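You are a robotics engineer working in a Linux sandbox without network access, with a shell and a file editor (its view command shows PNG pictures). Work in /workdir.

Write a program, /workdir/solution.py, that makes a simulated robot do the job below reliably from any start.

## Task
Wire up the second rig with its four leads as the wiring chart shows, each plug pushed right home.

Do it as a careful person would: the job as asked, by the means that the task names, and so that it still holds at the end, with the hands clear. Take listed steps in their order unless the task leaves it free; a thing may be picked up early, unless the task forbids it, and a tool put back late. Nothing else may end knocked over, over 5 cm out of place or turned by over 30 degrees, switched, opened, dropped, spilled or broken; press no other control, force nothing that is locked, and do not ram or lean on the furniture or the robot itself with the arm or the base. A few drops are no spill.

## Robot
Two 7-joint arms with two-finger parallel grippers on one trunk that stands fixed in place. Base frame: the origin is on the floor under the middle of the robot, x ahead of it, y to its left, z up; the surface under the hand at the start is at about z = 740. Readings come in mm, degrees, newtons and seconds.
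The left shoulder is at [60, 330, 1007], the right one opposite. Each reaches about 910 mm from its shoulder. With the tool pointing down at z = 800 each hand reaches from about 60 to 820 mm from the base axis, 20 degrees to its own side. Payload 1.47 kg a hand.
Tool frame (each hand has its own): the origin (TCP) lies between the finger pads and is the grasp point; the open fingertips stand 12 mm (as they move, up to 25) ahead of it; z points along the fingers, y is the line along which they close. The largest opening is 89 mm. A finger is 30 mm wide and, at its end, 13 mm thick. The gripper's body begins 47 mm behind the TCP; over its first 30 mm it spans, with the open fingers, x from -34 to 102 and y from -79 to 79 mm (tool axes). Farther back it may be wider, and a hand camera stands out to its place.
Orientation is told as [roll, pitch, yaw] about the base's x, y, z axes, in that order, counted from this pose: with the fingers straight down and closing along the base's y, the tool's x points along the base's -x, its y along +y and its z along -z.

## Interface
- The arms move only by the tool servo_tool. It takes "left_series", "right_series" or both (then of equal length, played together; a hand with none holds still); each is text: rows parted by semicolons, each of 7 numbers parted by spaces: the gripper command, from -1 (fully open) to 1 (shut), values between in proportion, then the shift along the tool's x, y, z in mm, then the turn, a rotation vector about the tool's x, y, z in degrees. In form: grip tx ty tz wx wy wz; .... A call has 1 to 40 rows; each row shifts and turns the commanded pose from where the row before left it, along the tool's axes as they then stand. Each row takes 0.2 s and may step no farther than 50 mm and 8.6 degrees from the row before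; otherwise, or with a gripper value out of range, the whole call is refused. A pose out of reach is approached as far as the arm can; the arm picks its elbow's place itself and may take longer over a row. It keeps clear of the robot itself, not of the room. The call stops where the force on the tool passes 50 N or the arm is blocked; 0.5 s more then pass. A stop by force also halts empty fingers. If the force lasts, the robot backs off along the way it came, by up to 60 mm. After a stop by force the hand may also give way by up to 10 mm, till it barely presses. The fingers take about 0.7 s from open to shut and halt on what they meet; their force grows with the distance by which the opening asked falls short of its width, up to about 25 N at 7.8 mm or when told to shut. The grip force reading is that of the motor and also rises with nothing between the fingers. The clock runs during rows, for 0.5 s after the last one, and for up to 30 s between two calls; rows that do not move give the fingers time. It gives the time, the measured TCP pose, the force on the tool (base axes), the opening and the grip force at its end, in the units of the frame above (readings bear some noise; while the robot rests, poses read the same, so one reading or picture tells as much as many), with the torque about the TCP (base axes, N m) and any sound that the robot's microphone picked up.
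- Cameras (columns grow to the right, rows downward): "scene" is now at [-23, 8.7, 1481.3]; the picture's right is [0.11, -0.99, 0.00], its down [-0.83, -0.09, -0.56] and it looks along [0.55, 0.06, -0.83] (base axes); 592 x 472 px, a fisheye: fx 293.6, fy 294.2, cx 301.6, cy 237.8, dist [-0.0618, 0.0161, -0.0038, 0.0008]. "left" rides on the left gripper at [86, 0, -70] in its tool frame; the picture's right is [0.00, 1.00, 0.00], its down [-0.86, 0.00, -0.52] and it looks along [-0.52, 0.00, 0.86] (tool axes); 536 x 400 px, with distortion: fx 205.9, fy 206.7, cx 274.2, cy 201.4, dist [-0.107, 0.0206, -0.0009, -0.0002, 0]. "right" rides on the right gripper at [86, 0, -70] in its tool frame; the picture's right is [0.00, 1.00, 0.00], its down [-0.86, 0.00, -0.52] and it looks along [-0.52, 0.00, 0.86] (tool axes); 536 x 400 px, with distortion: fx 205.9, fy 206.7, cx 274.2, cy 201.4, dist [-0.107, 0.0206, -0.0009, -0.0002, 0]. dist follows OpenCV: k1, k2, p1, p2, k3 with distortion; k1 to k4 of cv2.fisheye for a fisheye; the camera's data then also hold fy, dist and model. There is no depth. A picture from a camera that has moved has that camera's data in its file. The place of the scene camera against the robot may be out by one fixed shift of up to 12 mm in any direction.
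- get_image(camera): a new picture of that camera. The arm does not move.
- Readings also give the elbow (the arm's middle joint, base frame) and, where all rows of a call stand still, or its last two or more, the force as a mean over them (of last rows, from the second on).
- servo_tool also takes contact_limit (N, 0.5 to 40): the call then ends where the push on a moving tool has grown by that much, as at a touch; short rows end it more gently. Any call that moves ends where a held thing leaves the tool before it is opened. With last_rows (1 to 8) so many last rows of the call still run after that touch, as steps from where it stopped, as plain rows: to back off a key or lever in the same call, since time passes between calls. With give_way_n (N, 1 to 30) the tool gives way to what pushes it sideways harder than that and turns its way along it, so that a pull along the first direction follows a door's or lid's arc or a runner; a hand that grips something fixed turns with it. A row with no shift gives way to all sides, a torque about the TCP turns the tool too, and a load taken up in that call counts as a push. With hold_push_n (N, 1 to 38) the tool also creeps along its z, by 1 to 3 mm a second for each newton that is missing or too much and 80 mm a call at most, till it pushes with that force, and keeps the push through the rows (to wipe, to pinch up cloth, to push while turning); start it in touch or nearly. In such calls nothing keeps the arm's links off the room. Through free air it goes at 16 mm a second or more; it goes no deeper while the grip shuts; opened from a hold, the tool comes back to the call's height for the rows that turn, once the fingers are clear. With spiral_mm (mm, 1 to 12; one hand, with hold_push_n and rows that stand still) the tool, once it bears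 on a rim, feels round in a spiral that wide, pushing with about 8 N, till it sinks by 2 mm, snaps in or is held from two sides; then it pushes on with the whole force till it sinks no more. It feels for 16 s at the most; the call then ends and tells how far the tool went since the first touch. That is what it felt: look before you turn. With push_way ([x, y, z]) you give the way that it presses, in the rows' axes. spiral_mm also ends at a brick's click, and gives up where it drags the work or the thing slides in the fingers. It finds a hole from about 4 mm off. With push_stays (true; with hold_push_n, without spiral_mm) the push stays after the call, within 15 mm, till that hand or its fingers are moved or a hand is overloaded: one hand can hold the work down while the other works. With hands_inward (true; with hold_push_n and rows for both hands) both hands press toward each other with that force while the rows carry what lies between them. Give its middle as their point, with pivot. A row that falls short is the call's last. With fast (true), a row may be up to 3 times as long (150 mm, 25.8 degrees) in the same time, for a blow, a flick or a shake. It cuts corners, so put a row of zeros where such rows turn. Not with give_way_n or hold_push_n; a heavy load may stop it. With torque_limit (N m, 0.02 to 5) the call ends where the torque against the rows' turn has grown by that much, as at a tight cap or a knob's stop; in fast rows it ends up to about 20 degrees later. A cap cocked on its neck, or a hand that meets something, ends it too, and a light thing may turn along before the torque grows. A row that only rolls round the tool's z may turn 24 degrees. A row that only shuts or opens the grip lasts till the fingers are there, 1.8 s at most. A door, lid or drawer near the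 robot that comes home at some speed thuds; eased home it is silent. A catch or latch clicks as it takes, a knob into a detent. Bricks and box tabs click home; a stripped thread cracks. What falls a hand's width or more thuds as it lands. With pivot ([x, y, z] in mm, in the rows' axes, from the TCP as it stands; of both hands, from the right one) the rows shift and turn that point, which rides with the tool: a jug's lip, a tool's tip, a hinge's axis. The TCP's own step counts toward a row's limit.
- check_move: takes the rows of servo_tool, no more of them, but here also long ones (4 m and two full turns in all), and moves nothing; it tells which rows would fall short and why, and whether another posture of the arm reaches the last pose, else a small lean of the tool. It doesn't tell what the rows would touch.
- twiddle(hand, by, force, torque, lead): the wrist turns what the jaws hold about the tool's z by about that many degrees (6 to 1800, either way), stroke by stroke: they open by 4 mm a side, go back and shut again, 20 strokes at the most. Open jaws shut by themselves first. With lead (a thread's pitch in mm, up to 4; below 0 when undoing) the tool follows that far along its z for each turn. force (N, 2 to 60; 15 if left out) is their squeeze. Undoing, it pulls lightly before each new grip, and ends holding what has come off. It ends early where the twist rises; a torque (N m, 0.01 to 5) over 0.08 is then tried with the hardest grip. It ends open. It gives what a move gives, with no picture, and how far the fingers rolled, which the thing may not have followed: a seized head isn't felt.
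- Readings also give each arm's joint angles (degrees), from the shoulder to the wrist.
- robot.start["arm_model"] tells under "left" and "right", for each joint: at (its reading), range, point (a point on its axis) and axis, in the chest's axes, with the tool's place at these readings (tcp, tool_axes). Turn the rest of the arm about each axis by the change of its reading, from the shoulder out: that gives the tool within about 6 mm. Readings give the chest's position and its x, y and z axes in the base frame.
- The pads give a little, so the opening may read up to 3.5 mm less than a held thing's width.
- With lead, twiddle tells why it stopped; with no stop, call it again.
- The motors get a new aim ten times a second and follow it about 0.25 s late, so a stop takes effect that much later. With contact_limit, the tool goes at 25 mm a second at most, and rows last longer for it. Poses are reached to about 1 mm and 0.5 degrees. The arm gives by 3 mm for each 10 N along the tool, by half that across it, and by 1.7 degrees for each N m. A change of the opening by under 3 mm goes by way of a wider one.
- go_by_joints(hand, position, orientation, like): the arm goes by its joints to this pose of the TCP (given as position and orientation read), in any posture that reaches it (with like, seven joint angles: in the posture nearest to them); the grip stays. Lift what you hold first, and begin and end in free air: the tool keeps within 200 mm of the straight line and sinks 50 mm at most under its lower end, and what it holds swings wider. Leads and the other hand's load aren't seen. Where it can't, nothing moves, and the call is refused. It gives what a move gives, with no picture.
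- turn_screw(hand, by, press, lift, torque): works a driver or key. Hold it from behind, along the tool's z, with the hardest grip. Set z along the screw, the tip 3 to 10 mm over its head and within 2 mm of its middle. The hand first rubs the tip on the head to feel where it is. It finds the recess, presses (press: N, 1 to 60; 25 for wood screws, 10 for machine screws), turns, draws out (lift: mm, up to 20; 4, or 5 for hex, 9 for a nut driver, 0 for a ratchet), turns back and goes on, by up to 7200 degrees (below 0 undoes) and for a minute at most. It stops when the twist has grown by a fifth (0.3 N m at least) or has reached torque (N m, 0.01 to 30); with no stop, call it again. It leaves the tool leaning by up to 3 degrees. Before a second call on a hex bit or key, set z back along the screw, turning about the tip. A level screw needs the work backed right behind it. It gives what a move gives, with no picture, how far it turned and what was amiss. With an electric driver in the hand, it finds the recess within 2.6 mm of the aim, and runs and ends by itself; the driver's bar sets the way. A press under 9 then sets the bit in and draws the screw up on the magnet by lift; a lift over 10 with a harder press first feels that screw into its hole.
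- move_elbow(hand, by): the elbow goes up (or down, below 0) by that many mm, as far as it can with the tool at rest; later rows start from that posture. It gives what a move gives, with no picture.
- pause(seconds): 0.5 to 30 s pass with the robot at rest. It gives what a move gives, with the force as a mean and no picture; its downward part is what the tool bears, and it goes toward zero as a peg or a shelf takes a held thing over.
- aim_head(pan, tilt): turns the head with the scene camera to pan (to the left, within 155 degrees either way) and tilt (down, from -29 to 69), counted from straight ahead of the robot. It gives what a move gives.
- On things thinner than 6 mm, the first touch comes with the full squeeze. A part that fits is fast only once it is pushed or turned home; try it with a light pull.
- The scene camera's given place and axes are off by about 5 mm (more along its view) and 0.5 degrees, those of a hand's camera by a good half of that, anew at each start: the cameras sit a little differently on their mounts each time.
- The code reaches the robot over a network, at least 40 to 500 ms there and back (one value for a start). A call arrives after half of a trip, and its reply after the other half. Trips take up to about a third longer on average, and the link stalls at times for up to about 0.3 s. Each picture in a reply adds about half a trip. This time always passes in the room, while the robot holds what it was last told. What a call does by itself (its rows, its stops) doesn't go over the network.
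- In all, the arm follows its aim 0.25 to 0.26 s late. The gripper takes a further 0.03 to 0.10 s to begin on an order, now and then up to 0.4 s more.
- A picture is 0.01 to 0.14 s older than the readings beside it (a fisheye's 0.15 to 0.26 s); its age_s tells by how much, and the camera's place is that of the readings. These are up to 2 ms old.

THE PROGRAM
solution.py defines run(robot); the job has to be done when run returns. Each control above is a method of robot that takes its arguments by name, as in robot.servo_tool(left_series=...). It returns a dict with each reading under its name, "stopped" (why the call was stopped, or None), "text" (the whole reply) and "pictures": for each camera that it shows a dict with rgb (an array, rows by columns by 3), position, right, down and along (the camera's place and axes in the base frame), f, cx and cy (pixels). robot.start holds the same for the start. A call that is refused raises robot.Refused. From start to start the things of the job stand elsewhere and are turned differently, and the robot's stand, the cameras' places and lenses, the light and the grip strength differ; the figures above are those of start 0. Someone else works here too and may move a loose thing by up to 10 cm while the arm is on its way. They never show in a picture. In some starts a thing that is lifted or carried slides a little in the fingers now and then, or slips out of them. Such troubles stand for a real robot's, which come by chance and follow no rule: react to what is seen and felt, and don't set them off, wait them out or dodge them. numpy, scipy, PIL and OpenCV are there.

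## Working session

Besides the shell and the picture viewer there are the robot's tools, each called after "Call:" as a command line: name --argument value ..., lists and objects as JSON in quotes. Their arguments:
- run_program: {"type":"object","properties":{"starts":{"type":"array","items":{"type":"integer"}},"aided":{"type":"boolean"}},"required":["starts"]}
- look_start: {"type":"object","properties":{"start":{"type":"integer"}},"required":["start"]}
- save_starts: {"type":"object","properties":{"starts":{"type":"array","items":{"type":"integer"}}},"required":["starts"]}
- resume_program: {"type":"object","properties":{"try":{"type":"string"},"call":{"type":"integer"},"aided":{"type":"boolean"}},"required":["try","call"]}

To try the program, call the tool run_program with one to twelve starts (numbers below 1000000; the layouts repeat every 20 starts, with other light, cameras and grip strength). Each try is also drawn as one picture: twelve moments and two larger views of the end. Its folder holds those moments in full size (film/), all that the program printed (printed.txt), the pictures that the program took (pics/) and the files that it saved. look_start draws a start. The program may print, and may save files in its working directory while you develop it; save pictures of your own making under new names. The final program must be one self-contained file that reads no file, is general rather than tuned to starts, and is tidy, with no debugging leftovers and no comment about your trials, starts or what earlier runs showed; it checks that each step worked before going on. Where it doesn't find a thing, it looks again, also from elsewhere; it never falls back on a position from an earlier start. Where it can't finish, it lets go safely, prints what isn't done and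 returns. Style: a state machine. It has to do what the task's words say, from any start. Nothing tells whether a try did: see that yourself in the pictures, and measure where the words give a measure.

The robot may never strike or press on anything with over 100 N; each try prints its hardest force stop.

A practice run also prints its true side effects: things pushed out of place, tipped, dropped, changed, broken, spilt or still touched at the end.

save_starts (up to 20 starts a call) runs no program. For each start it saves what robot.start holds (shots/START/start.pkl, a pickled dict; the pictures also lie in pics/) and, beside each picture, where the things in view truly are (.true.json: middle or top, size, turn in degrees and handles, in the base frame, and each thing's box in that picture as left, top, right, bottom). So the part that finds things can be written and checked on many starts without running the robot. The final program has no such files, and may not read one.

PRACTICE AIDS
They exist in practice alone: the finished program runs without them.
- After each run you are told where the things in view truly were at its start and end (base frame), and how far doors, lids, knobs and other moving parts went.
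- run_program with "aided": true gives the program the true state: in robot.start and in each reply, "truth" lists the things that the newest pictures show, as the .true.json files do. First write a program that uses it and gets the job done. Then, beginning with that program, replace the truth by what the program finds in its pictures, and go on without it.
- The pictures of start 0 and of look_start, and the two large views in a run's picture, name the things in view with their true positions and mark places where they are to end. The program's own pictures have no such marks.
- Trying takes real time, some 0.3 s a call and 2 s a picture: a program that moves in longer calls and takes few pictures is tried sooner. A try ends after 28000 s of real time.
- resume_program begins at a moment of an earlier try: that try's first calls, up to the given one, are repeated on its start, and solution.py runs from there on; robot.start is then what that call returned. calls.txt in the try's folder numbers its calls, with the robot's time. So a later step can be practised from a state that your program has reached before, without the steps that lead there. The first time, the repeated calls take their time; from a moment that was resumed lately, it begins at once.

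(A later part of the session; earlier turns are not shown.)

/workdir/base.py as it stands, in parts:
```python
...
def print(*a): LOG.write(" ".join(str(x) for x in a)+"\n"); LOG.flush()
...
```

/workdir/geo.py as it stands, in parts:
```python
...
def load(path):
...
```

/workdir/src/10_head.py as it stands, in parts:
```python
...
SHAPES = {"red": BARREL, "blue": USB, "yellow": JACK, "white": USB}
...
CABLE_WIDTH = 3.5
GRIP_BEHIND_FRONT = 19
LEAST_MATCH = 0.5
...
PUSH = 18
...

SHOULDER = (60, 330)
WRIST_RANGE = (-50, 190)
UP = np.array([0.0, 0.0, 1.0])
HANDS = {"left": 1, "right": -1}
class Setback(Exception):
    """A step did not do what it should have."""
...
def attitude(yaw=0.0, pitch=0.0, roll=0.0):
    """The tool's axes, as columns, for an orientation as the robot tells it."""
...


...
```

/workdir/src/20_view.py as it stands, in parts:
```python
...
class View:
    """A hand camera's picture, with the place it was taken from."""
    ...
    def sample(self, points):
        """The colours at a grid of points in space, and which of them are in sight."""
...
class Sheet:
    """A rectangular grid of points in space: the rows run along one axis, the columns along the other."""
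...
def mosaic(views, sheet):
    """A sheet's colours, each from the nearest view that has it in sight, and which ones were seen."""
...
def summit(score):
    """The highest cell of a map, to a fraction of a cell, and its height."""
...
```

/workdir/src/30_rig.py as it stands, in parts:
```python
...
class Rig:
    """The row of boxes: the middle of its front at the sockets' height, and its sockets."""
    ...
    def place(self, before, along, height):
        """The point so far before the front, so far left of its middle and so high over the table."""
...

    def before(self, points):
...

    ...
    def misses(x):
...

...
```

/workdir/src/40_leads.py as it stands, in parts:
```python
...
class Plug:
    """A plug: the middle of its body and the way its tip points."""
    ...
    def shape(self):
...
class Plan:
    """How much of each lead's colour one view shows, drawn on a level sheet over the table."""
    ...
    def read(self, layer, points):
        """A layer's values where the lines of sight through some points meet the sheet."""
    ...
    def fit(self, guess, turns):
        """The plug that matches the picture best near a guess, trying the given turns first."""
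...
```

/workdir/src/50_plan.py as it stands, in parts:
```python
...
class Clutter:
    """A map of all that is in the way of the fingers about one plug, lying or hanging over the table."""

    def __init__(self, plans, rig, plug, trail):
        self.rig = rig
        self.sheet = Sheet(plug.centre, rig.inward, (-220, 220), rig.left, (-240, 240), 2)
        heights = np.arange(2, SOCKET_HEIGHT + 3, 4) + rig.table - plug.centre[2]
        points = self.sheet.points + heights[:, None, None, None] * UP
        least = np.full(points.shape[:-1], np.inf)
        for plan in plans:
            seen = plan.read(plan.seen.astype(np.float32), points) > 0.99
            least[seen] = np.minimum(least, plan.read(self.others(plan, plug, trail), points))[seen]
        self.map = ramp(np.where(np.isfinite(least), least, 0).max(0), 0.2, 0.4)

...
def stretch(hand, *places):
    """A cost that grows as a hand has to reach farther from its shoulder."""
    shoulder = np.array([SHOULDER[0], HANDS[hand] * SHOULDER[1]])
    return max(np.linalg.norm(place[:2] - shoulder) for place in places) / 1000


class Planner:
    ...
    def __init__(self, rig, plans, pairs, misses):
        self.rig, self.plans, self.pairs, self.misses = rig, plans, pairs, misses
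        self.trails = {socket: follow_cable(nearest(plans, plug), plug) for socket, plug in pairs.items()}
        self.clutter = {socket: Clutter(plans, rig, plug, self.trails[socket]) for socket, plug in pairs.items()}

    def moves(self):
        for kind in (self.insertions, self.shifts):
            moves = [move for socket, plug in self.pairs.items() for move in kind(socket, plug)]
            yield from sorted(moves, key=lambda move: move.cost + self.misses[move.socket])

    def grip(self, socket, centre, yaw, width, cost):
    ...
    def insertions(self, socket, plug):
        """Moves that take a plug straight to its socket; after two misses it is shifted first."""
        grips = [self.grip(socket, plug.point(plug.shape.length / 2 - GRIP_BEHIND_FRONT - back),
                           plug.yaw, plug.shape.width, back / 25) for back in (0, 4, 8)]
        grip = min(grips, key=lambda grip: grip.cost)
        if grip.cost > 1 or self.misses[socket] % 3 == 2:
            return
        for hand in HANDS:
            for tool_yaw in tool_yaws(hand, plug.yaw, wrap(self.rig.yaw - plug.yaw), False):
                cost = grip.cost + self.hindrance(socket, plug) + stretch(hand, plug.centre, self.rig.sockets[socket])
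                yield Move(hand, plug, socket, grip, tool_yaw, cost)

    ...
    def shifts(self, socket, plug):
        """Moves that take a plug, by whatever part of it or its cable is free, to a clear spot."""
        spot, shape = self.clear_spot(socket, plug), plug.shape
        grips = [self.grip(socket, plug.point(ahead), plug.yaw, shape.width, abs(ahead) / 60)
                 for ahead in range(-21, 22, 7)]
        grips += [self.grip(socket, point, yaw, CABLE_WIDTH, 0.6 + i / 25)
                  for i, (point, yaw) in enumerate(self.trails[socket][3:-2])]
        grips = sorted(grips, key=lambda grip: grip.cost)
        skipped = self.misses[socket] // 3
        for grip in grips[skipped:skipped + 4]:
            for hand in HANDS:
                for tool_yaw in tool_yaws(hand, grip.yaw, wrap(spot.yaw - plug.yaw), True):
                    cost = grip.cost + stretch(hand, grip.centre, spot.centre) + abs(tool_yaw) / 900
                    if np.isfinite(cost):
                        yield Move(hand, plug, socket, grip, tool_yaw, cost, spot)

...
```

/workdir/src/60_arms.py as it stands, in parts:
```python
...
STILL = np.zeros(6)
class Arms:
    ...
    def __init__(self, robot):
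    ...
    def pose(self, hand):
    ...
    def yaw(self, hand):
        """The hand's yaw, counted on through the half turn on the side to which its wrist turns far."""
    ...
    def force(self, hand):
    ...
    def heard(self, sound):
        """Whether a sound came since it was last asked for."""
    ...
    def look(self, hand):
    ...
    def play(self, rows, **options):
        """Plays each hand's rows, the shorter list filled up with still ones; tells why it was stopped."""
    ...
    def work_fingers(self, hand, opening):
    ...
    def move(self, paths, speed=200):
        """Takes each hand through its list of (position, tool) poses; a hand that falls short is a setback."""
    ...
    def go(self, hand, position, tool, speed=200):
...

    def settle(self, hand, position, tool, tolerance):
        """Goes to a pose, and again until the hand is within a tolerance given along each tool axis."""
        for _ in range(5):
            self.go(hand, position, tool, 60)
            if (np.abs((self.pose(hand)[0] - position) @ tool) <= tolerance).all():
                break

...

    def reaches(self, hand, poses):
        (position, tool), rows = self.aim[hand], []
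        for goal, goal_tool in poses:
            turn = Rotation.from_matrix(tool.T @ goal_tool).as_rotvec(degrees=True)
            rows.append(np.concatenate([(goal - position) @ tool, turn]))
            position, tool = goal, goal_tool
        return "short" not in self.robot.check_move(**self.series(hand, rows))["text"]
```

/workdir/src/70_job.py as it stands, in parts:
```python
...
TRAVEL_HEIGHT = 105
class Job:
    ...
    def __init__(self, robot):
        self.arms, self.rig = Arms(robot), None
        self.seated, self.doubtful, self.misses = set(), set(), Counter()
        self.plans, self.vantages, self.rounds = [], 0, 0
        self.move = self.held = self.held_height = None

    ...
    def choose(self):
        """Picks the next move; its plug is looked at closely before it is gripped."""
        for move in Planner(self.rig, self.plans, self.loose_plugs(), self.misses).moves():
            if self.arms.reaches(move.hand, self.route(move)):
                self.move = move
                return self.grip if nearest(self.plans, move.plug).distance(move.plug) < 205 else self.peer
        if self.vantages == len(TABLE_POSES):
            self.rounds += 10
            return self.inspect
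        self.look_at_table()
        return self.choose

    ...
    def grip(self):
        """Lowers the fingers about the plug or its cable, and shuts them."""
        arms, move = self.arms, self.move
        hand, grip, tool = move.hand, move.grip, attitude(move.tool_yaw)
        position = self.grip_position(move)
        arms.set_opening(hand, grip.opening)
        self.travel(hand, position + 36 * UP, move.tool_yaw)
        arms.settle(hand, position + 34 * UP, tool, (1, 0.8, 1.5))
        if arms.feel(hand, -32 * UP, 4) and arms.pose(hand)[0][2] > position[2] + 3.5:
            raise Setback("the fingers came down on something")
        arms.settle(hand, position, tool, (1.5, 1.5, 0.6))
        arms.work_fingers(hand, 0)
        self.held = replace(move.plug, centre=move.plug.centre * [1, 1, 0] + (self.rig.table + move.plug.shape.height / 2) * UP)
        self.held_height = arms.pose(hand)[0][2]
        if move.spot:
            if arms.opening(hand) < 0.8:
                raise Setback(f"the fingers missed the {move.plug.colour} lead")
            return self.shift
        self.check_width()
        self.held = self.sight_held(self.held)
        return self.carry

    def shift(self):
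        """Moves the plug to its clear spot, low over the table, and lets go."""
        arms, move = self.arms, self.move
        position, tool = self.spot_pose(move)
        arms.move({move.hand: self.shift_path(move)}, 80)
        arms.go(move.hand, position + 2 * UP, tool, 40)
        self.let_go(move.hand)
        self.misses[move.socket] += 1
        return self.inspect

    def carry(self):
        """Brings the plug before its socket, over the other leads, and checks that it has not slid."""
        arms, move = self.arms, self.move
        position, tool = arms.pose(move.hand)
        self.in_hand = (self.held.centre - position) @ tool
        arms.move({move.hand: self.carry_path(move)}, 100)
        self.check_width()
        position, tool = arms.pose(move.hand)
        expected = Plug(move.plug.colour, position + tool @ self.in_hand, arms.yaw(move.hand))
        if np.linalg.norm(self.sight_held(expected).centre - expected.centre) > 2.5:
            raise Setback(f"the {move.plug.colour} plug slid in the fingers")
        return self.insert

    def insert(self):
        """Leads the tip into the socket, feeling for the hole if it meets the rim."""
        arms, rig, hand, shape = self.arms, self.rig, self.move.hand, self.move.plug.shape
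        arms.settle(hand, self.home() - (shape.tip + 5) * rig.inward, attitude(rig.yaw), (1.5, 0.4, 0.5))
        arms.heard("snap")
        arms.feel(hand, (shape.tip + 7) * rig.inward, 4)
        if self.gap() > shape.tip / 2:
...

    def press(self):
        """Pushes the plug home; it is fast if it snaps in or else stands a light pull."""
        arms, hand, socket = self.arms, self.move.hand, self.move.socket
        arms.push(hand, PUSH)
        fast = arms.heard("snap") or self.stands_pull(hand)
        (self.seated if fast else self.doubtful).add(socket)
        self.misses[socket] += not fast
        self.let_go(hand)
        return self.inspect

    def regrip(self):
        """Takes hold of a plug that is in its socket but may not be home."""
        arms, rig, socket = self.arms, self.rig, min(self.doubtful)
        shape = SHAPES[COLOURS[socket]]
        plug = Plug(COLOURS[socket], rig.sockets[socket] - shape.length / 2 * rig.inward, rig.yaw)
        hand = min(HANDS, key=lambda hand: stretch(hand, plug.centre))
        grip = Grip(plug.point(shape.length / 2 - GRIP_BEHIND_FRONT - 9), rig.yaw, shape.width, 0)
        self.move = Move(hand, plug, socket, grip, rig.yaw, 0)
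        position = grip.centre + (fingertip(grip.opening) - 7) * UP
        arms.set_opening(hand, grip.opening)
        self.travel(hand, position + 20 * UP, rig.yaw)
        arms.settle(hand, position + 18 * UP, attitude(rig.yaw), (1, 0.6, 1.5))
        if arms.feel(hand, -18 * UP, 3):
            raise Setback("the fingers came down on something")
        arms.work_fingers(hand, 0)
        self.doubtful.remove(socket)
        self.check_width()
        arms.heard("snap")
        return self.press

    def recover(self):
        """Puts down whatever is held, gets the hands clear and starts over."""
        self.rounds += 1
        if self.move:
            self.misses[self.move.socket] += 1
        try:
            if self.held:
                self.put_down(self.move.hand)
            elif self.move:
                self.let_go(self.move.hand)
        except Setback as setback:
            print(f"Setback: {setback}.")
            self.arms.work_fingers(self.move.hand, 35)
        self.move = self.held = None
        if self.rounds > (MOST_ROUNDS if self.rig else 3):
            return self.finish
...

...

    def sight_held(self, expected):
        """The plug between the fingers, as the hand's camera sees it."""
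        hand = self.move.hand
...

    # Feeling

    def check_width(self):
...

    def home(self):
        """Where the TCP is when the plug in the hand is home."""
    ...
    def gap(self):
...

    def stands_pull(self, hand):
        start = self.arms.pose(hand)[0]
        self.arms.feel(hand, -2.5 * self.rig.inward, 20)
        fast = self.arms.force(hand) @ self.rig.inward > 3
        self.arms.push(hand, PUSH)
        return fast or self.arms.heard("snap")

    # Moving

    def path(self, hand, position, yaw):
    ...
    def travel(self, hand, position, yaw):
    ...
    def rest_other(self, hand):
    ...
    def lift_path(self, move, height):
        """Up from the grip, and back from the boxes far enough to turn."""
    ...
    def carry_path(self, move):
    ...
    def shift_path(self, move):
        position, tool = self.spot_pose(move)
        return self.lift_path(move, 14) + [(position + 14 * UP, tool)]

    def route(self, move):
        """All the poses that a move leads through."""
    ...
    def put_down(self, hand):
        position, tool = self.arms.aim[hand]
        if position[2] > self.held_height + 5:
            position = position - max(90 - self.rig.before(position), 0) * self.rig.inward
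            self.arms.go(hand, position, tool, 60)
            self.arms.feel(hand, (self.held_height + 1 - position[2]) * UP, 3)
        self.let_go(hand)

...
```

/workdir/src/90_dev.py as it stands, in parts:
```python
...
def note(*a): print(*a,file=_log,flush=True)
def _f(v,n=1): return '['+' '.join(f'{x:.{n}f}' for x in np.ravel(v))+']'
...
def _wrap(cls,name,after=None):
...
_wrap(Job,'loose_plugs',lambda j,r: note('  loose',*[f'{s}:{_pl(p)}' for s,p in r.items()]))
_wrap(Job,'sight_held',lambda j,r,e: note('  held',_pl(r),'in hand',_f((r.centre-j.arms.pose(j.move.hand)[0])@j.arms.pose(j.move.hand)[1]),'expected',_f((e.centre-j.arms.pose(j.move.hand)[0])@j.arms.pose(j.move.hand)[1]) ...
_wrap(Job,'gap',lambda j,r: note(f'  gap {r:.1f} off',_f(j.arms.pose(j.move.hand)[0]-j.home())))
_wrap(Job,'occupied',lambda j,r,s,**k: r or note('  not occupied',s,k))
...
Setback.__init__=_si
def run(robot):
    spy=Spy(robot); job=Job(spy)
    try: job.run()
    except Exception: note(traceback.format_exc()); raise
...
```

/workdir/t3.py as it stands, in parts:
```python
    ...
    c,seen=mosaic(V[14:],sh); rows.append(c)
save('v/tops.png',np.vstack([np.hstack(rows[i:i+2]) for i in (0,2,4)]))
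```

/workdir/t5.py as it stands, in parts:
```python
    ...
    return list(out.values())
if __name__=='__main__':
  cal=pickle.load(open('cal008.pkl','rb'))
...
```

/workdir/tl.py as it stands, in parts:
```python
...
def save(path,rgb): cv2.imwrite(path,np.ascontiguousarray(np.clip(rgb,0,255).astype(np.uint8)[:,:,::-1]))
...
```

View /workdir/runs/009_start0/film.png

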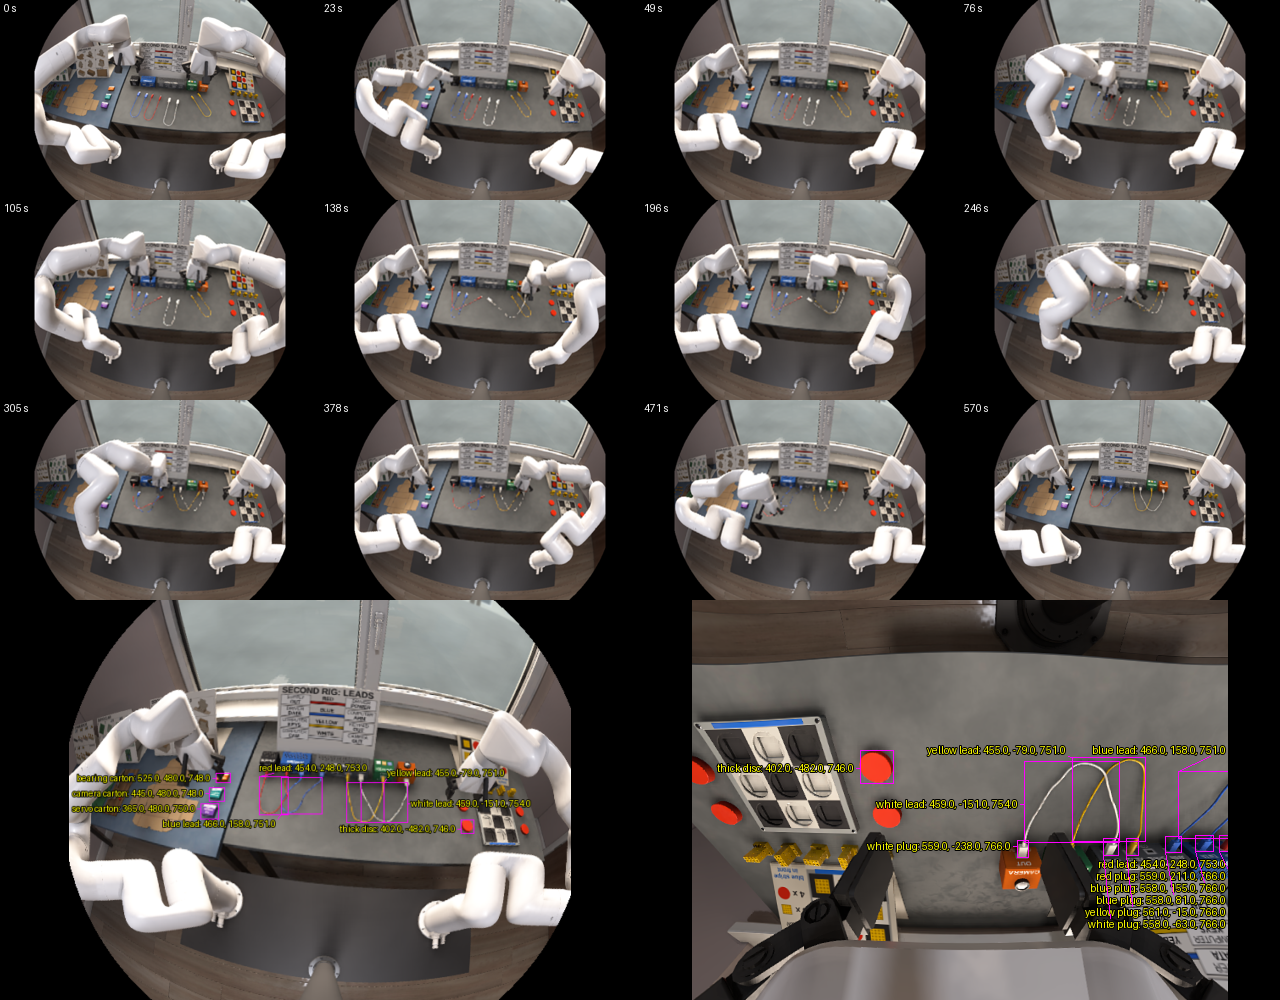

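```bash
cd /workdir && cat > lv.py <<'E'
import sys,re,glob
run=sys.argv[1]; mode=sys.argv[2] if len(sys.argv)>2 else 's'
def clean(l):
    l=re.sub(r"(left|right)_mean force: \[[^]]*\]( \| )?","",l); l=re.sub(r"(left|right) joints allow[^]]*\]( \| )?","",l)
    l=l.replace(", 'push_way': [-1, 0, 0]","").replace("the force on the tool changed by as much as was asked; the commanded","touch")
    return l.strip()
for d in sorted(glob.glob(f'runs/{run}*')):
    L=[clean(l) for l in open(d+'/log.txt').read().splitlines()]
    print('==',d)
    if mode=='s':
        out=[];last=None;n=0
        for l in L:
            m=re.match(r'#(\d+)',l)
            if m: n=int(m.group(1))
            if l.startswith('try'): last=l
            if l=='GRIP' and ('w3.5' in last or last.count('°')>1): out.append(f'{n} shift '+last[4:])
            if re.search('SETBACK|END|not occ|spiral|pop|thud|Traceback|Error|REGRIP',l): out.append(f'{n} '+(re.sub(r'#.*spiral_mm.*?}','spiral',l))[:170])
        print('\n'.join(out))
    elif mode=='g':
        for l in L:
            if re.search(sys.argv[3],l): print(l[:int(sys.argv[4]) if len(sys.argv)>4 else 200])
    else:
        a,b=int(sys.argv[2]),int(sys.argv[3]); n=0
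        for l in L:
            m=re.match(r'#(\d+)',l)
            if m: n=int(m.group(1))
            if a<=n<=b: print(l[:int(sys.argv[4]) if len(sys.argv)>4 else 170])
E
python3 lv.py 009 g "held|gap|hold_push|SETB|short" 330 | uniq; grep -n -B3 "SETBACK" runs/009_start0/log.txt | cut -c1-400
cat >> tl.py <<'E'
def loadrun(d):
    D=pickle.load(open(f'/workdir/runs/{d}/data.pkl','rb')); rig=Rig(*D['rig'][:2]); rig.sockets=D['rig'][2]; V=[]
    for h,p,t,R,o,tr,n in D['views']:
        p=dict(p); p['rgb']=cv2.imdecode(p['rgb'],1); v=View(p,t,R,o,D['seats'][h]); v.hand,v.truth,v.n=h,tr,n; V.append(v)
    return rig,V
E
cat > t8.py <<'E'
from tl import *
rig,V=loadrun('009_start0'); ims=[]
for i,v in enumerate(V):
    if 8<v.opening<19:
        T=min((t for t in v.truth if 'plug' in t['name']),key=lambda t:np.linalg.norm(t['centre']-v.tcp)); c=T['name'].split()[0]
        cen=np.array(T['centre'],float); f=-v.tool[:,0]; l=v.tool[:,1]
        sh=Sheet(v.tcp+v.tool[:,2]*((cen-v.tcp)@v.tool[:,2]),f,(-50,50),l,(-20,20),0.33)
        col,seen=v.sample(sh.points); P=Plan(v,rig,cen[2]-rig.table,120); ink=P.read(P.inks[c],sh.points)
        im=np.vstack([col[::-1,::-1],(ink[...,None]*np.ones(3)*200+40*seen[...,None])[::-1,::-1]]).astype(np.uint8).copy()
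        u=(cen-v.tcp)@f+{'red':0,'yellow':-2}.get(c,-.5)
        for e in (-1,1):
            for o in (0,len(sh.rows)):
                y=int((50-u-e*SHAPES[c].length/2)/.33)+o; cv2.line(im,(0,y),(20,y),(0,255,0),1)
        ims.append(im)
save('v/held.png',np.hstack(ims[:15]))
E
python3 t8.py
```

```text
== runs/009_start0
held red[491 135]-13°s0.77 in hand [-10.4 0.0 21.8] expected [-5.6 -0.3 21.8]
held red[509 291]-0°s0.68 in hand [-12.0 -0.0 21.8] expected [-10.4 -0.0 21.8]
gap 2.8 off [-2.8 -0.6 -0.2]
#54 t97 l [555.3 289.8 787.3] [0.8 1.4 0.4] F[-18.1 1.0 8.1] w11.9 g24.9 {'hold_push_n': 18} heard: snap
held white[455 -49]-9°s0.84 in hand [-9.0 0.0 23.1] expected [-6.2 0.4 23.1]
held white[506 -238]-0°s0.81 in hand [-10.0 -0.0 23.1] expected [-9.0 0.0 23.1]
gap 6.2 off [-6.2 0.9 -0.8]
#79 t152 r [553.4 -237.9 789.7] [0.3 2.2 0.1] F[0.1 0.5 -0.5] w16.9 g25.1 {'hold_push_n': 14, 'spiral_mm': 5} the right tool went since the first touch: [7.1, -1.0, 0.9] | heard: snap | stopped in row 8 (right hand): it sank and bears again, or is held from two sides
gap -4.2 off [4.2 -0.5 0.3]
#80 t155 r [554.3 -238.0 789.1] [0.2 3.3 0.1] F[-16.9 -1.2 8.9] w17.2 g25.2 {'hold_push_n': 18}
#86 check left hand would fall short: row 4, 5, 6, 7, 8 (row 4: the arm would meet the other arm; short by 11.0 mm and 0.0 degrees; another posture of the arm reaches the
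#91 check left hand would fall short: row 7, 8 (row 7: the arm would meet the other arm; short by 32.0 mm and 28.0 degrees; no clear posture reaches the last pose from he
held yellow[507 -153]31°s0.82 in hand [-7.9 -0.0 21.1] expected [-4.1 -0.0 21.1]
held yellow[505 -14]1°s0.62 in hand [-8.4 -0.0 21.1] expected [-7.9 -0.0 21.1]
gap 5.6 off [-5.6 0.2 -0.2]
#107 t206 r [556.5 -14.3 786.8] [-0.5 1.0 0.1] F[-18.4 -7.3 6.7] w12.1 g25.1 {'hold_push_n': 18} heard: snap
#113 check left hand would fall short: row 4, 5, 6, 7, 8 (row 4: the arm would meet the other arm; short by 5.0 mm and 0.0 degrees; another posture of the arm reaches the
held white[471 10]65°s0.81 in hand [-10.6 0.0 22.9] expected [-6.0 0.5 22.9]
held white[509 -63]-0°s0.75 in hand [-12.3 0.0 22.9] expected [-10.6 0.0 22.9]
gap 2.9 off [-2.9 -0.9 -0.0]
#134 t262 l [553.4 -63.4 789.2] [0.5 1.0 -0.4] F[-18.1 6.9 8.3] w17.4 g24.5 {'hold_push_n': 18} heard: snap
SETBACK the left hand fell short of its pose
held blue[490 180]-10°s0.77 in hand [-11.2 0.0 22.9] expected [-6.3 0.2 22.9]
held blue[509 80]-2°s0.65 in hand [-11.8 -0.0 22.9] expected [-11.2 -0.0 22.9]
gap 0.6 off [-0.6 0.0 -0.0]
#160 t309 l [554.1 81.0 789.1] [0.4 1.1 -0.3] F[-17.8 5.0 7.9] w17.1 g25.1 {'hold_push_n': 18} heard: snap
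held blue[500 241]1°s0.77 in hand [-8.5 -0.0 22.4] expected [-5.3 -0.9 22.4]
held blue[507 155]-0°s0.67 in hand [-10.1 -0.0 22.4] expected [-8.5 0.0 22.4]
gap 2.0 off [-2.0 -0.2 -0.1]
#187 t357 l [555.4 155.0 788.8] [0.2 1.0 -0.2] F[-18.0 1.3 8.1] w17.0 g24.9 {'hold_push_n': 18} heard: snap
held yellow[552 -205]-29°s0.83 in hand [-18.1 0.0 22.0] expected [-13.0 -0.7 22.0]
held yellow[515 -147]-1°s0.75 in hand [-19.0 0.0 22.0] expected [-18.1 0.0 22.0]
gap 2.2 off [-2.2 0.1 -0.1]
#209 t397 r [547.0 -146.0 787.2] [-0.6 1.2 -0.2] F[-17.2 -5.5 5.2] w12.0 g25.2 {'hold_push_n': 18} heard: snap
held red[375 183]-40°s0.69 in hand [-10.3 0.0 21.9] expected [-5.7 1.3 21.9]
held red[509 211]-0°s0.68 in hand [-10.9 -0.0 21.9] expected [-10.3 -0.0 21.9]
gap 1.9 off [-1.9 -0.4 -0.1]
#292 t555 l [556.1 210.9 787.4] [0.4 1.3 0.1] F[-17.9 3.7 8.8] w12.0 g24.5 {'hold_push_n': 18} heard: snap
198-    #134 t262 l [553.4 -63.4 789.2] [0.5 1.0 -0.4] F[-18.1 6.9 8.3] w17.4 g24.5 {'hold_push_n': 18, 'push_way': [-1, 0, 0]} left_mean force: [-13.41, 5.52, 6.28] | right_mean force: [-0.09, 0.16, 0.12] | left joints allow a turn about the tool's z of: [30.0, -350.0] | heard: snap
199-    #135 t264 l [553.4 -63.3 789.3] [0.5 0.9 -0.4] F[-0.1 0.2 -0.8] w28.1 g0.2  left_mean force: [0.0, 0.19, -0.05] | right_mean force: [0.06, -0.17, 0.03] | left joints allow a turn about the tool's z of: [30.0, -350.0]
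200-    #136 t266 l [555.5 -63.2 843.9] [-0.1 -0.2 -0.4] F[0.4 0.0 0.7] w28.1 g0.0  left joints allow a turn about the tool's z of: [30.0, -350.0]
201:  SETBACK the left hand fell short of its pose
```

View /workdir/v/held.png

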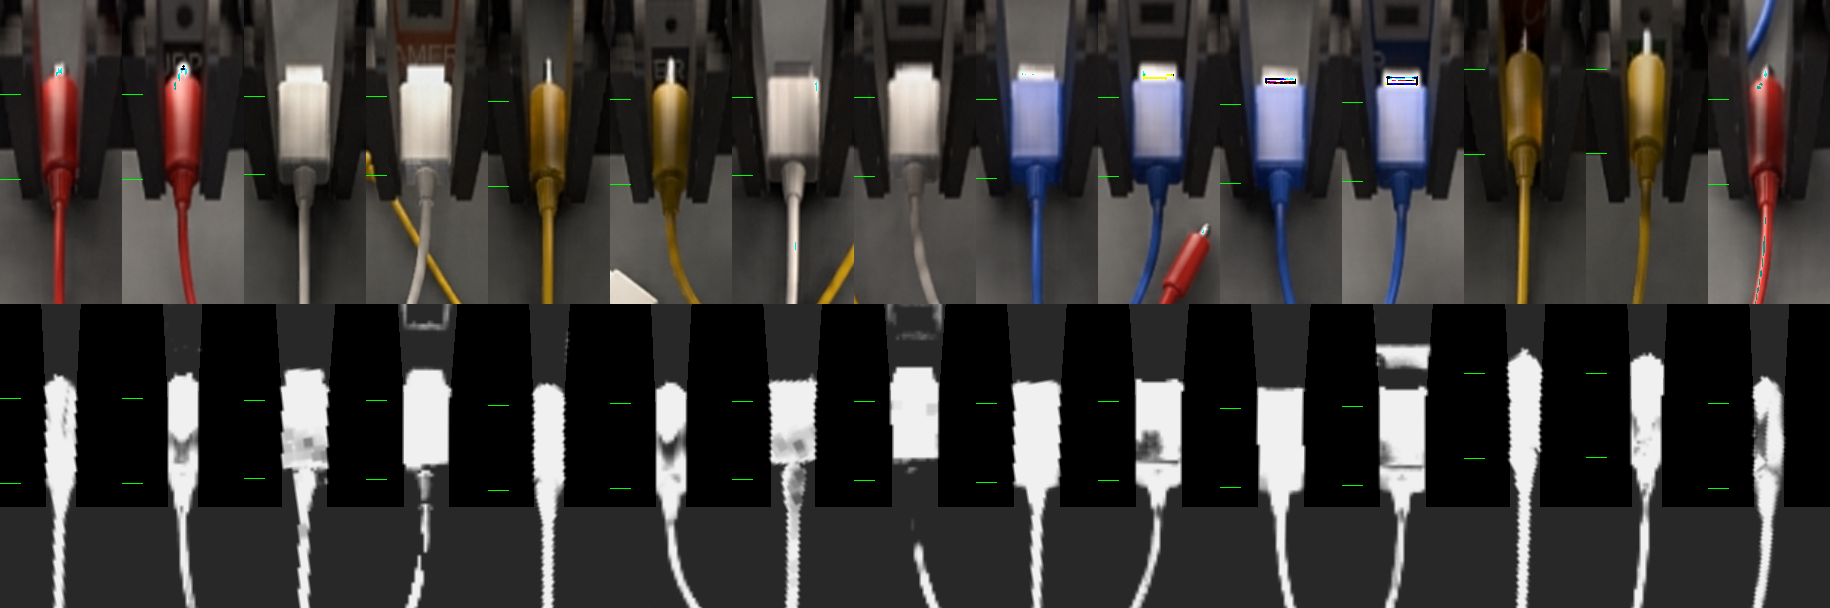

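```bash
cd /workdir && python3 lv.py 009 71 82 200 | grep -v "pic\|held\|gap"; python3 lv.py 009 101 109 150 | grep -v "pic\|held\|gap"; python3 lv.py 009 153 162 150 | grep -v "pic\|held\|gap"
cat > tops.py <<'E'
from tl import *
def tops(d,out,cols=3,scale=0.8,sel=None):
    rig,V=loadrun(d); ims=[]
    for i in range(14,len(V)-1):
        if V[i].tcp[2]>960 and V[i+1].tcp[2]>960 and V[i+1].n==V[i].n+1:
            sh=Sheet(rig.place(0,0,6),-rig.inward,(-15,290),-rig.left,(-350,350),1/scale)
            c,seen=mosaic(V[i:i+2],sh); c=np.clip(c*130/np.median(c[seen]),0,255).astype(np.uint8)
            cv2.putText(c,f'#{V[i].n}',(3,c.shape[0]-5),0,.5,(255,255,0),1); ims.append(c)
    if sel: ims=ims[sel]
    ims+=[ims[0]*0]*(-len(ims)%cols)
    save(out,np.vstack([np.hstack(ims[k:k+cols]) for k in range(0,len(ims),cols)]))
if __name__=='__main__': tops(sys.argv[1],'v/tops.png',sel=eval('np.s_['+sys.argv[2]+']') if len(sys.argv)>2 else None)
E
python3 tops.py 009_start0
```

```text
== runs/009_start0
#71 t133 r [446.2 -47.2 768.3] [-0.3 -0.1 -8.4] F[0.9 0.2 -0.4] w16.9 g24.7
CARRY
#73 t138 r [496.5 -238.1 809.2] [0.0 0.3 0.1] F[0.8 0.7 1.1] w16.9 g24.9
INSERT
#75 t141 r [533.8 -237.9 791.5] [0.0 -0.1 0.1] F[0.2 -0.3 0.2] w16.9 g25.5
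#76 t142 r [534.2 -237.4 790.4] [0.0 -0.1 0.1] F[0.1 0.4 0.5] w16.9 g24.7
#77 t143 r [534.9 -237.2 789.6] [0.0 -0.1 -0.4] F[0.6 0.9 0.3] w16.9 g25.4
#78 t145 r [543.0 -236.5 788.6] [0.0 0.0 -0.4] F[0.6 0.9 0.6] w16.9 g24.9 {'contact_limit': 4} stopped in row 5 (right hand): touch pose now lies on the row's line, as far along as the tool got
#79 t152 r [553.4 -237.9 789.7] [0.3 2.2 0.1] F[0.1 0.5 -0.5] w16.9 g25.1 {'hold_push_n': 14, 'spiral_mm': 5} the right tool went since the first touch: [7.1, -1.0, 0.9] | heard: snap | stopped in row
PRESS
#80 t155 r [554.3 -238.0 789.1] [0.2 3.3 0.1] F[-16.9 -1.2 8.9] w17.2 g25.2 {'hold_push_n': 18}
#81 t157 r [554.3 -238.0 789.1] [0.2 3.3 0.1] F[0.1 -0.1 -0.1] w27.9 g0.1
#82 t159 r [553.6 -237.9 845.0] [0.3 2.3 0.1] F[0.0 0.6 -0.7] w27.9 g0.2
INSPECT
== runs/009_start0
INSERT
#102 t198 r [531.8 -13.7 786.9] [0.1 0.0 -0.1] F[0.2 0.3 0.1] w12.1 g24.4
#103 t199 r [531.6 -13.7 787.0] [0.0 0.0 -0.1] F[0.2 -0.7 -0.1] w12.1 g24.7
#104 t200 r [531.8 -16.1 788.5] [0.0 0.0 -0.1] F[-0.6 0.0 -0.1] w12.1 g24.8
#105 t202 r [531.7 -15.1 787.2] [0.0 0.1 -0.1] F[0.3 -0.1 0.4] w12.1 g24.9
#106 t204 r [544.2 -14.6 786.9] [0.0 0.0 -0.1] F[0.4 0.0 1.2] w12.1 g24.8 {'contact_limit': 4} stopped in row 6 (right hand): touch pose now lies on t
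PRESS
#107 t206 r [556.5 -14.3 786.8] [-0.5 1.0 0.1] F[-18.4 -7.3 6.7] w12.1 g25.1 {'hold_push_n': 18} heard: snap
#108 t208 r [556.4 -14.4 786.9] [-0.5 1.0 0.1] F[0.3 -0.1 -0.2] w24.0 g0.1
#109 t210 r [558.3 -14.9 843.9] [0.1 0.0 0.1] F[0.4 0.5 -0.4] w24.0 g0.0
INSPECT
== runs/009_start0
CARRY
#154 t300 l [496.6 80.4 810.2] [0.0 -0.3 -0.1] F[-0.2 0.4 -0.7] w17.0 g25.3
INSERT
#156 t302 l [532.3 82.8 788.5] [0.0 0.2 -0.2] F[-0.1 -0.5 0.8] w17.0 g25.4
#157 t303 l [532.4 81.4 788.3] [-0.1 0.2 -0.2] F[0.5 0.0 -0.3] w17.0 g25.0
#158 t305 l [532.2 81.4 789.2] [0.0 -0.3 -0.2] F[-0.2 -0.7 0.2] w16.8 g24.4
#159 t307 l [546.8 81.4 789.0] [0.0 0.1 -0.2] F[-0.4 0.4 -0.6] w16.8 g25.7 {'contact_limit': 4} stopped in row 7 (left hand): touch pose now lies on t
PRESS
#160 t309 l [554.1 81.0 789.1] [0.4 1.1 -0.3] F[-17.8 5.0 7.9] w17.1 g25.1 {'hold_push_n': 18} heard: snap
#161 t311 l [554.0 81.0 789.1] [0.4 1.0 -0.3] F[0.4 0.5 -0.4] w28.1 g0.0
#162 t313 l [554.4 80.5 843.6] [0.0 0.0 -0.3] F[-0.1 -0.8 -0.3] w28.1 g0.0
INSPECT
```

View /workdir/v/tops.png

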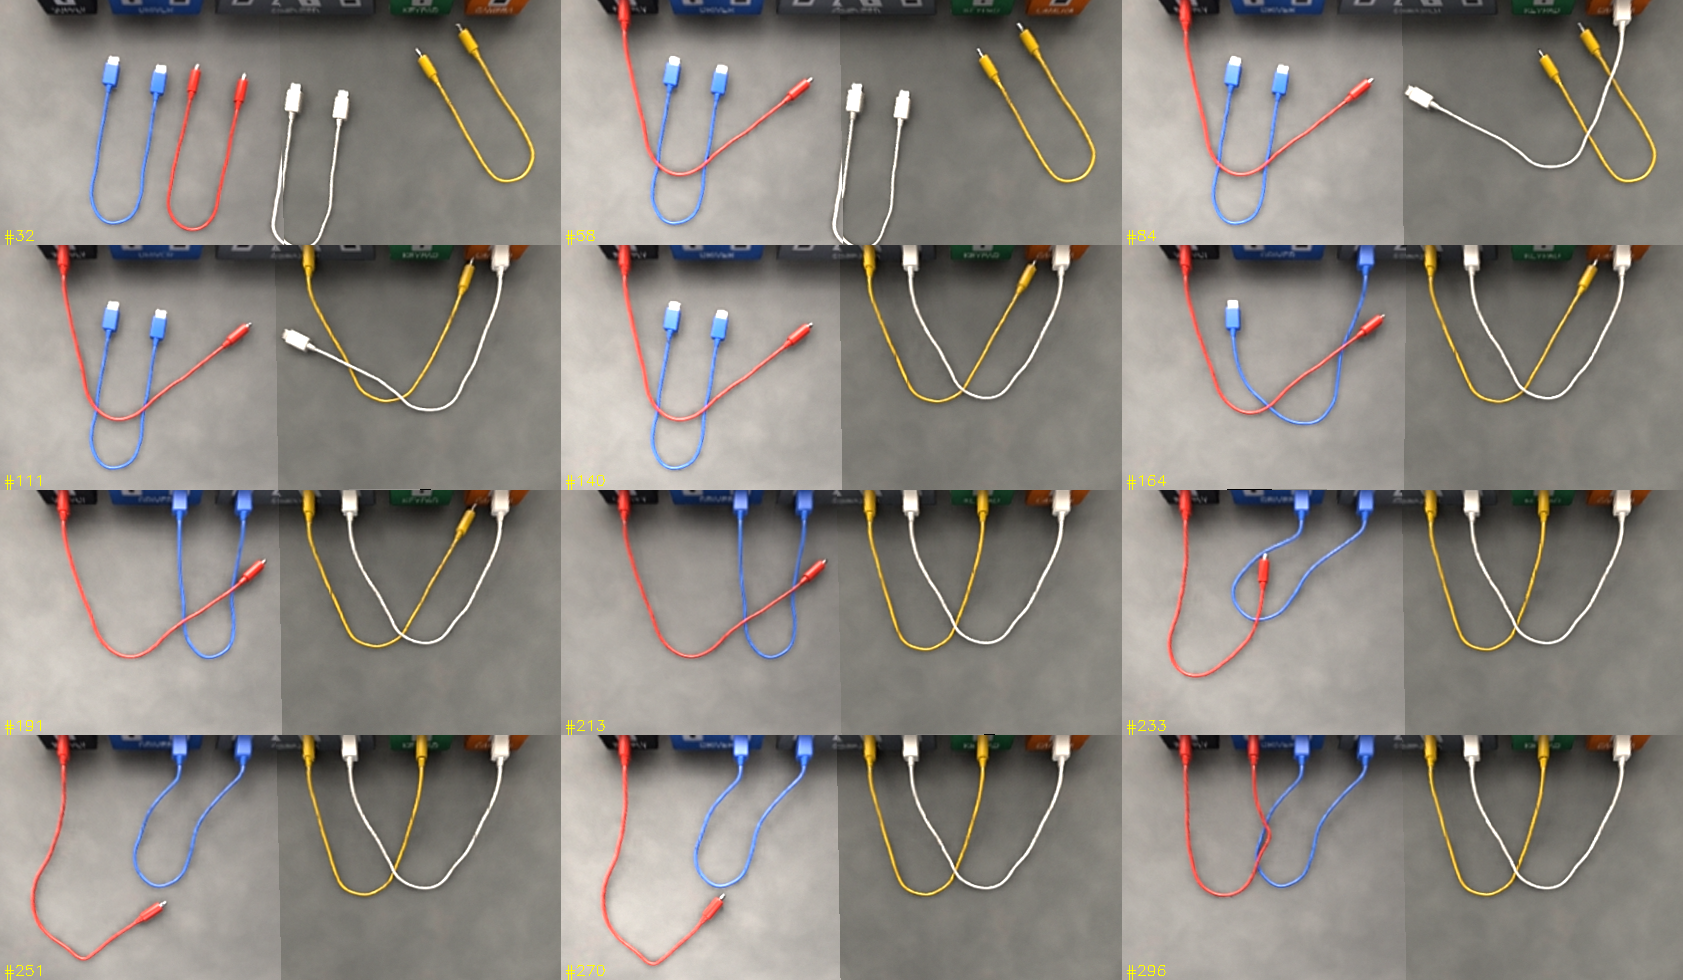

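```bash
cd /workdir && python3 - <<'E'
import re
def sub(path,old,new):
    s=open(path).read(); assert s.count(old)==1,(path,old[:60],s.count(old)); open(path,'w').write(s.replace(old,new))
def between(path,a,b,new):
    s=open(path).read(); i=s.index(a); j=s.index(b,i); open(path,'w').write(s[:i]+new+s[j:])
A='src/60_arms.py'; J='src/70_job.py'; P='src/50_plan.py'; H='src/10_head.py'
between(A,"    def settle(","    def reaches(",'''    def creep(self, hand, position, tool, run_up):
        """Comes to a pose in short steps along a run-up, so that the joints' friction is allowed for."""
        for share in (1, 0.7, 0.45, 0.2, 0):
            self.go(hand, position - share * run_up, tool, 60)

    def feel(self, hand, shift, limit):
        """Shifts a hand slowly until the push on it has grown by the limit; tells whether it touched."""
        position, tool = self.aim[hand]
        count = int(np.linalg.norm(shift) / 3) + 1
        rows = [np.concatenate([shift @ tool / count, np.zeros(3)])] * count
        touched = self.play({hand: rows + [STILL]}, contact_limit=limit) is not None
        share = (self.pose(hand)[0] - position) @ shift / (shift @ shift) if touched else 1
        self.aim[hand] = position + share * shift, tool
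        return touched

    def push(self, hand, force, **options):
        """Pushes the way a held plug points; the hand is then aimed beyond its place by as much as the arm gives."""
        position, tool = self.aim[hand]
        self.play({hand: [STILL] * 8}, hold_push_n=force, push_way=[-1, 0, 0], **options)
        way = -tool[:, 0]
        self.aim[hand] = position + way * ((self.pose(hand)[0] - position - self.force(hand) / STIFFNESS) @ way), tool

''')
sub(H,"GRIP_BEHIND_FRONT = 19","GRIP_BEHIND_FRONT = 21")
sub(H,"SHOULDER = (60, 330)","STIFFNESS = 2.3\nSHOULDER = (60, 330)\nARM_REACH = 740")
between(J,"        self.travel(hand, position + 36 * UP","        if move.spot:\n            if arms.opening",'''        self.travel(hand, position + 44 * UP, move.tool_yaw)
        for height in (38, 33):
            arms.go(hand, position + height * UP, tool, 60)
        if arms.feel(hand, -30 * UP, 4):
            raise Setback("the fingers came down on something")
        for height in (1.5, 0):
            arms.go(hand, position + height * UP, tool, 60)
        arms.work_fingers(hand, 0)
        self.pickup = arms.pose(hand)
''')
between(J,"        self.check_width()\n        self.held = self.sight_held","    def shift(",'''        position, tool = self.pickup
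        axis = move.plug.centre * [1, 1, 0] + (self.rig.table + move.plug.shape.height / 2) * UP
        self.in_hand = (axis - position) @ tool * [1, 0, 1]
        self.in_hand[0] += self.slide(5)
        return self.carry

''')
between(J,"    def carry(","    def press(",'''    def carry(self):
        """Brings the plug before its socket, over the other leads, and checks that it has not slid."""
        self.arms.move({self.move.hand: self.carry_path(self.move)}, 100)
        self.slide(3)
        return self.insert

    def insert(self):
        """Leads the tip into the socket, feeling for the hole if it meets the rim."""
        arms, rig, hand, shape = self.arms, self.rig, self.move.hand, self.move.plug.shape
        arms.creep(hand, self.home() - (shape.tip + 3) * rig.inward, attitude(rig.yaw), 14 * rig.inward)
        arms.heard("snap")
        arms.push(hand, PUSH / 2)
        if self.gap() > shape.tip - 3.5:
            arms.push(hand, PUSH - 4, spiral_mm=5)
        if self.gap() > shape.tip - 3.5:
            raise Setback(f"the plug did not enter {self.move.socket}")
        return self.press

''')
between(J,"    def sight_held(","    # Feeling",'''    def slide(self, most):
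        """How far the held plug sits from where it should along the tool's x, by the hand's camera."""
        hand, plug = self.move.hand, self.move.plug
        self.check_width()
        position, tool = self.arms.pose(hand)
        top = position + tool @ self.in_hand + (plug.shape.height / 2 - 0.5) * UP
        plan = Plan(self.arms.look(hand), self.rig, top[2] - self.rig.table, reach=120)
        seen = plan.fit(Plug(plug.colour, top, self.arms.yaw(hand)), [0])
        slide = (seen.centre - top) @ tool[:, 0]
        if seen.score < LEAST_MATCH or abs(slide) > most:
            raise Setback(f"the {plug.colour} plug does not sit right in the fingers")
        return slide

''')
sub(J,"self.move = self.held = self.held_height = None","self.move = self.pickup = self.in_hand = None")
sub(J,"            if self.held:\n","            if self.pickup:\n")
sub(J,"self.move = self.held = None","self.move = self.pickup = None")
sub(J,"if position[2] > self.held_height + 5:","if position[2] > self.pickup[0][2] + 5:")
sub(J,"(self.held_height + 1 - position[2])","(self.pickup[0][2] + 1 - position[2])")
between(J,"        self.held = None\n        position, tool = self.arms.aim[hand]","\n\ndef run(",'''        self.pickup = None
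        position, tool = self.arms.pose(hand)[0], self.arms.aim[hand][1]
        position = position - np.clip(30 - self.rig.before(position), 0, 8) * self.rig.inward
        raised = position * [1, 1, 0] + (self.rig.table + TRAVEL_HEIGHT) * UP
        self.arms.move({hand: [(position + 4 * UP, tool), (raised, tool)]}, 100)
''')
sub(J,'''        arms.settle(hand, position + 18 * UP, attitude(rig.yaw), (1, 0.6, 1.5))
''','''        arms.go(hand, position + 18 * UP, attitude(rig.yaw), 60)
''')
sub(J,'''            if self.arms.reaches(move.hand, self.route(move)):''','''            self.rest_other(move.hand)
            if self.arms.reaches(move.hand, self.route(move)):''')
sub(J,'''        return self.lift_path(move, 14) + [(position + 14 * UP, tool)]''','''        height = 14 if move.grip.width == CABLE_WIDTH else 40
        return self.lift_path(move, height) + [(position + height * UP, tool)]''')
sub(J,"        arms.go(move.hand, position + 2 * UP, tool, 40)\n","        arms.feel(move.hand, position + 1.5 * UP - arms.aim[move.hand][0], 3)\n")
sub(J,"        self.misses[move.socket] += 1\n        return self.inspect\n\n    def carry","        self.misses[move.socket] += 1\n        return self.inspect\n\n    def carry")
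between(J,"    def stands_pull(","    # Moving",'''    def stands_pull(self, hand):
        """Whether the plug stays in under a light pull; it is pushed home again afterwards."""
        arms, inward = self.arms, self.rig.inward
        arms.feel(hand, arms.pose(hand)[0] - 3 * inward - arms.aim[hand][0], 40)
        fast = arms.force(hand) @ inward > 3
        arms.push(hand, PUSH)
        return fast or arms.heard("snap")

''')
sub(P,'''    """A cost that grows as a hand has to reach farther from its shoulder."""
    shoulder = np.array([SHOULDER[0], HANDS[hand] * SHOULDER[1]])
    return max(np.linalg.norm(place[:2] - shoulder) for place in places) / 1000''','''    """A cost that grows as a hand has to reach farther from its shoulder."""
    shoulder = np.array([SHOULDER[0], HANDS[hand] * SHOULDER[1]])
    distance = max(np.linalg.norm(place[:2] - shoulder) for place in places)
    return distance / 1000 if distance < ARM_REACH else np.inf''')
sub(P,"for move in kind(socket, plug)]\n","for move in kind(socket, plug)\n                     if np.isfinite(move.cost)]\n")
sub(P,'''                    if np.isfinite(cost):
                        yield Move''','''                    yield Move''')
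sub(P,"def __init__(self, plans, rig, plug, trail):\n        self.rig = rig\n        self.sheet = Sheet(plug.centre, rig.inward, (-220, 220), rig.left, (-240, 240), 2)","def __init__(self, plans, rig, plug, trail, reach):\n        self.sheet = Sheet(plug.centre, rig.inward, (-reach, reach), rig.left, (-reach, reach), 2)")
sub(P,'''        self.clutter = {socket: Clutter(plans, rig, plug, self.trails[socket]) for socket, plug in pairs.items()}
''','''        self.clutter = {}
''')
sub(P,'''        for kind in (self.insertions, self.shifts):
''','''        for kind, reach in ((self.insertions, 56), (self.shifts, 210)):
            self.clutter = {socket: Clutter(self.plans, self.rig, plug, self.trails[socket], reach)
                            for socket, plug in self.pairs.items()}
''')
sub(P,"for back in (0, 4, 8)","for back in (0, 3.5, 7)")
D='src/90_dev.py'
between(D,"_wrap(Job,'sight_held'","_wrap(Job,'gap'","_wrap(Job,'slide',lambda j,r,m: note(f'  slide {j.move.plug.colour} {r:.1f} in hand',_f(j.in_hand)))\n")
open('ed.py','w').write('''def sub(path,old,new):
    s=open(path).read(); assert s.count(old)==1,(path,old[:60],s.count(old)); open(path,'w').write(s.replace(old,new))
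def between(path,a,b,new):
    s=open(path).read(); i=s.index(a); j=s.index(b,i); open(path,'w').write(s[:i]+new+s[j:])
A='src/60_arms.py'; J='src/70_job.py'; P='src/50_plan.py'; H='src/10_head.py'; L='src/40_leads.py'; D='src/90_dev.py'; R='src/30_rig.py'; W='src/20_view.py'
''')
E
cat src/*.py > solution.py; cat > t9.py <<'E'
from tl import *
rig,V=loadrun(sys.argv[1]); line=''
for i,v in enumerate(V):
    if 8<v.opening<19:
        T=min((t for t in v.truth if 'plug' in t['name']),key=lambda t:np.linalg.norm(t['centre']-v.tcp)); c=T['name'].split()[0]
        cen=np.array(T['centre'],float); f=-v.tool[:,0]; top=cen+f*{'red':-1,'yellow':-3}.get(c,-.5)+(SHAPES[c].height/2-.5)*UP
        P=Plan(v,rig,top[2]-rig.table,120); p=P.fit(Plug(c,top,np.degrees(np.arctan2(f[1],f[0]))),[0])
        line+=f'{c[0]} {(p.centre-top)@f:.1f} s{p.score:.2f}; '
print(line)
E
python3 t9.py 009_start0; python3 -m pyflakes solution.py 2>&1 | head
```

```text
r 0.5 s0.82; r 0.8 s0.76; w -0.4 s0.79; w 0.9 s0.82; y 0.5 s0.85; y 0.3 s0.68; w 1.3 s0.80; w 3.3 s0.72; b 1.9 s0.77; b 3.1 s0.61; b 0.7 s0.79; b 0.8 s0.68; y 0.2 s0.85; y -0.8 s0.74; r 1.4 s0.72; r 0.6 s0.76; 
python3.13: No module named pyflakes
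```

```bash
cd /workdir && cat > t10.py <<'E'
from tl import *
from scipy.ndimage import gaussian_filter1d
def edges(v,u0,z,shape):
    sh=Sheet(v.tcp+v.tool@[u0,0,z],v.tool[:,0],(-shape.length/2-14,shape.length/2+20),v.tool[:,1],(-shape.width/2+1.5,shape.width/2-1.5),0.25)
    c=np.log(v.sample(sh.points)[0]+20)
    return np.sqrt(np.linalg.norm(gaussian_filter1d(c,3,axis=0,order=1),axis=-1)).astype(np.float32)
for d in sys.argv[1:]:
  rig,V=loadrun(d); line=''; H=[v for v in V if 8<v.opening<19]
  for a,b in zip(H,H[1:]):
    if b.n-a.n>3: continue
    T=min((t for t in a.truth if 'plug' in t['name']),key=lambda t:np.linalg.norm(t['centre']-a.tcp)); c=T['name'].split()[0]; S=SHAPES[c]
    u=(np.array(T['centre'])-a.tcp)@a.tool
    T2=min((t for t in b.truth if 'plug' in t['name']),key=lambda t:np.linalg.norm(t['centre']-b.tcp)); u2=(np.array(T2['centre'])-b.tcp)@b.tool
    ea,eb=(edges(v,u[0],u[2]-S.height/2,S) for v in (a,b))
    cell,sc=summit(cv2.matchTemplate(eb,ea[40:-40],cv2.TM_CCOEFF_NORMED))
    line+=f'{c[0]} {(cell[0]-40)/4:.1f} s{sc:.2f} (true {u2[0]-u[0]:.1f},{u2[2]-u[2]:.1f},{T2["tilt"]}); '
  print(line)
E
python3 t10.py 009_start0
```

```text
r -0.3 s0.65 (true -0.2,-0.3,90); w 0.1 s0.79 (true 0.2,-0.1,90); y -0.0 s0.55 (true -0.5,0.2,91); w -0.4 s0.44 (true 0.2,-0.3,89); b -0.0 s0.87 (true -0.8,0.1,90); b -0.1 s0.89 (true -0.5,-0.3,90); y -0.1 s0.71 (true -0.1,-0.3,90); r -0.0 s0.53 (true -0.8,-0.4,90); 
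```

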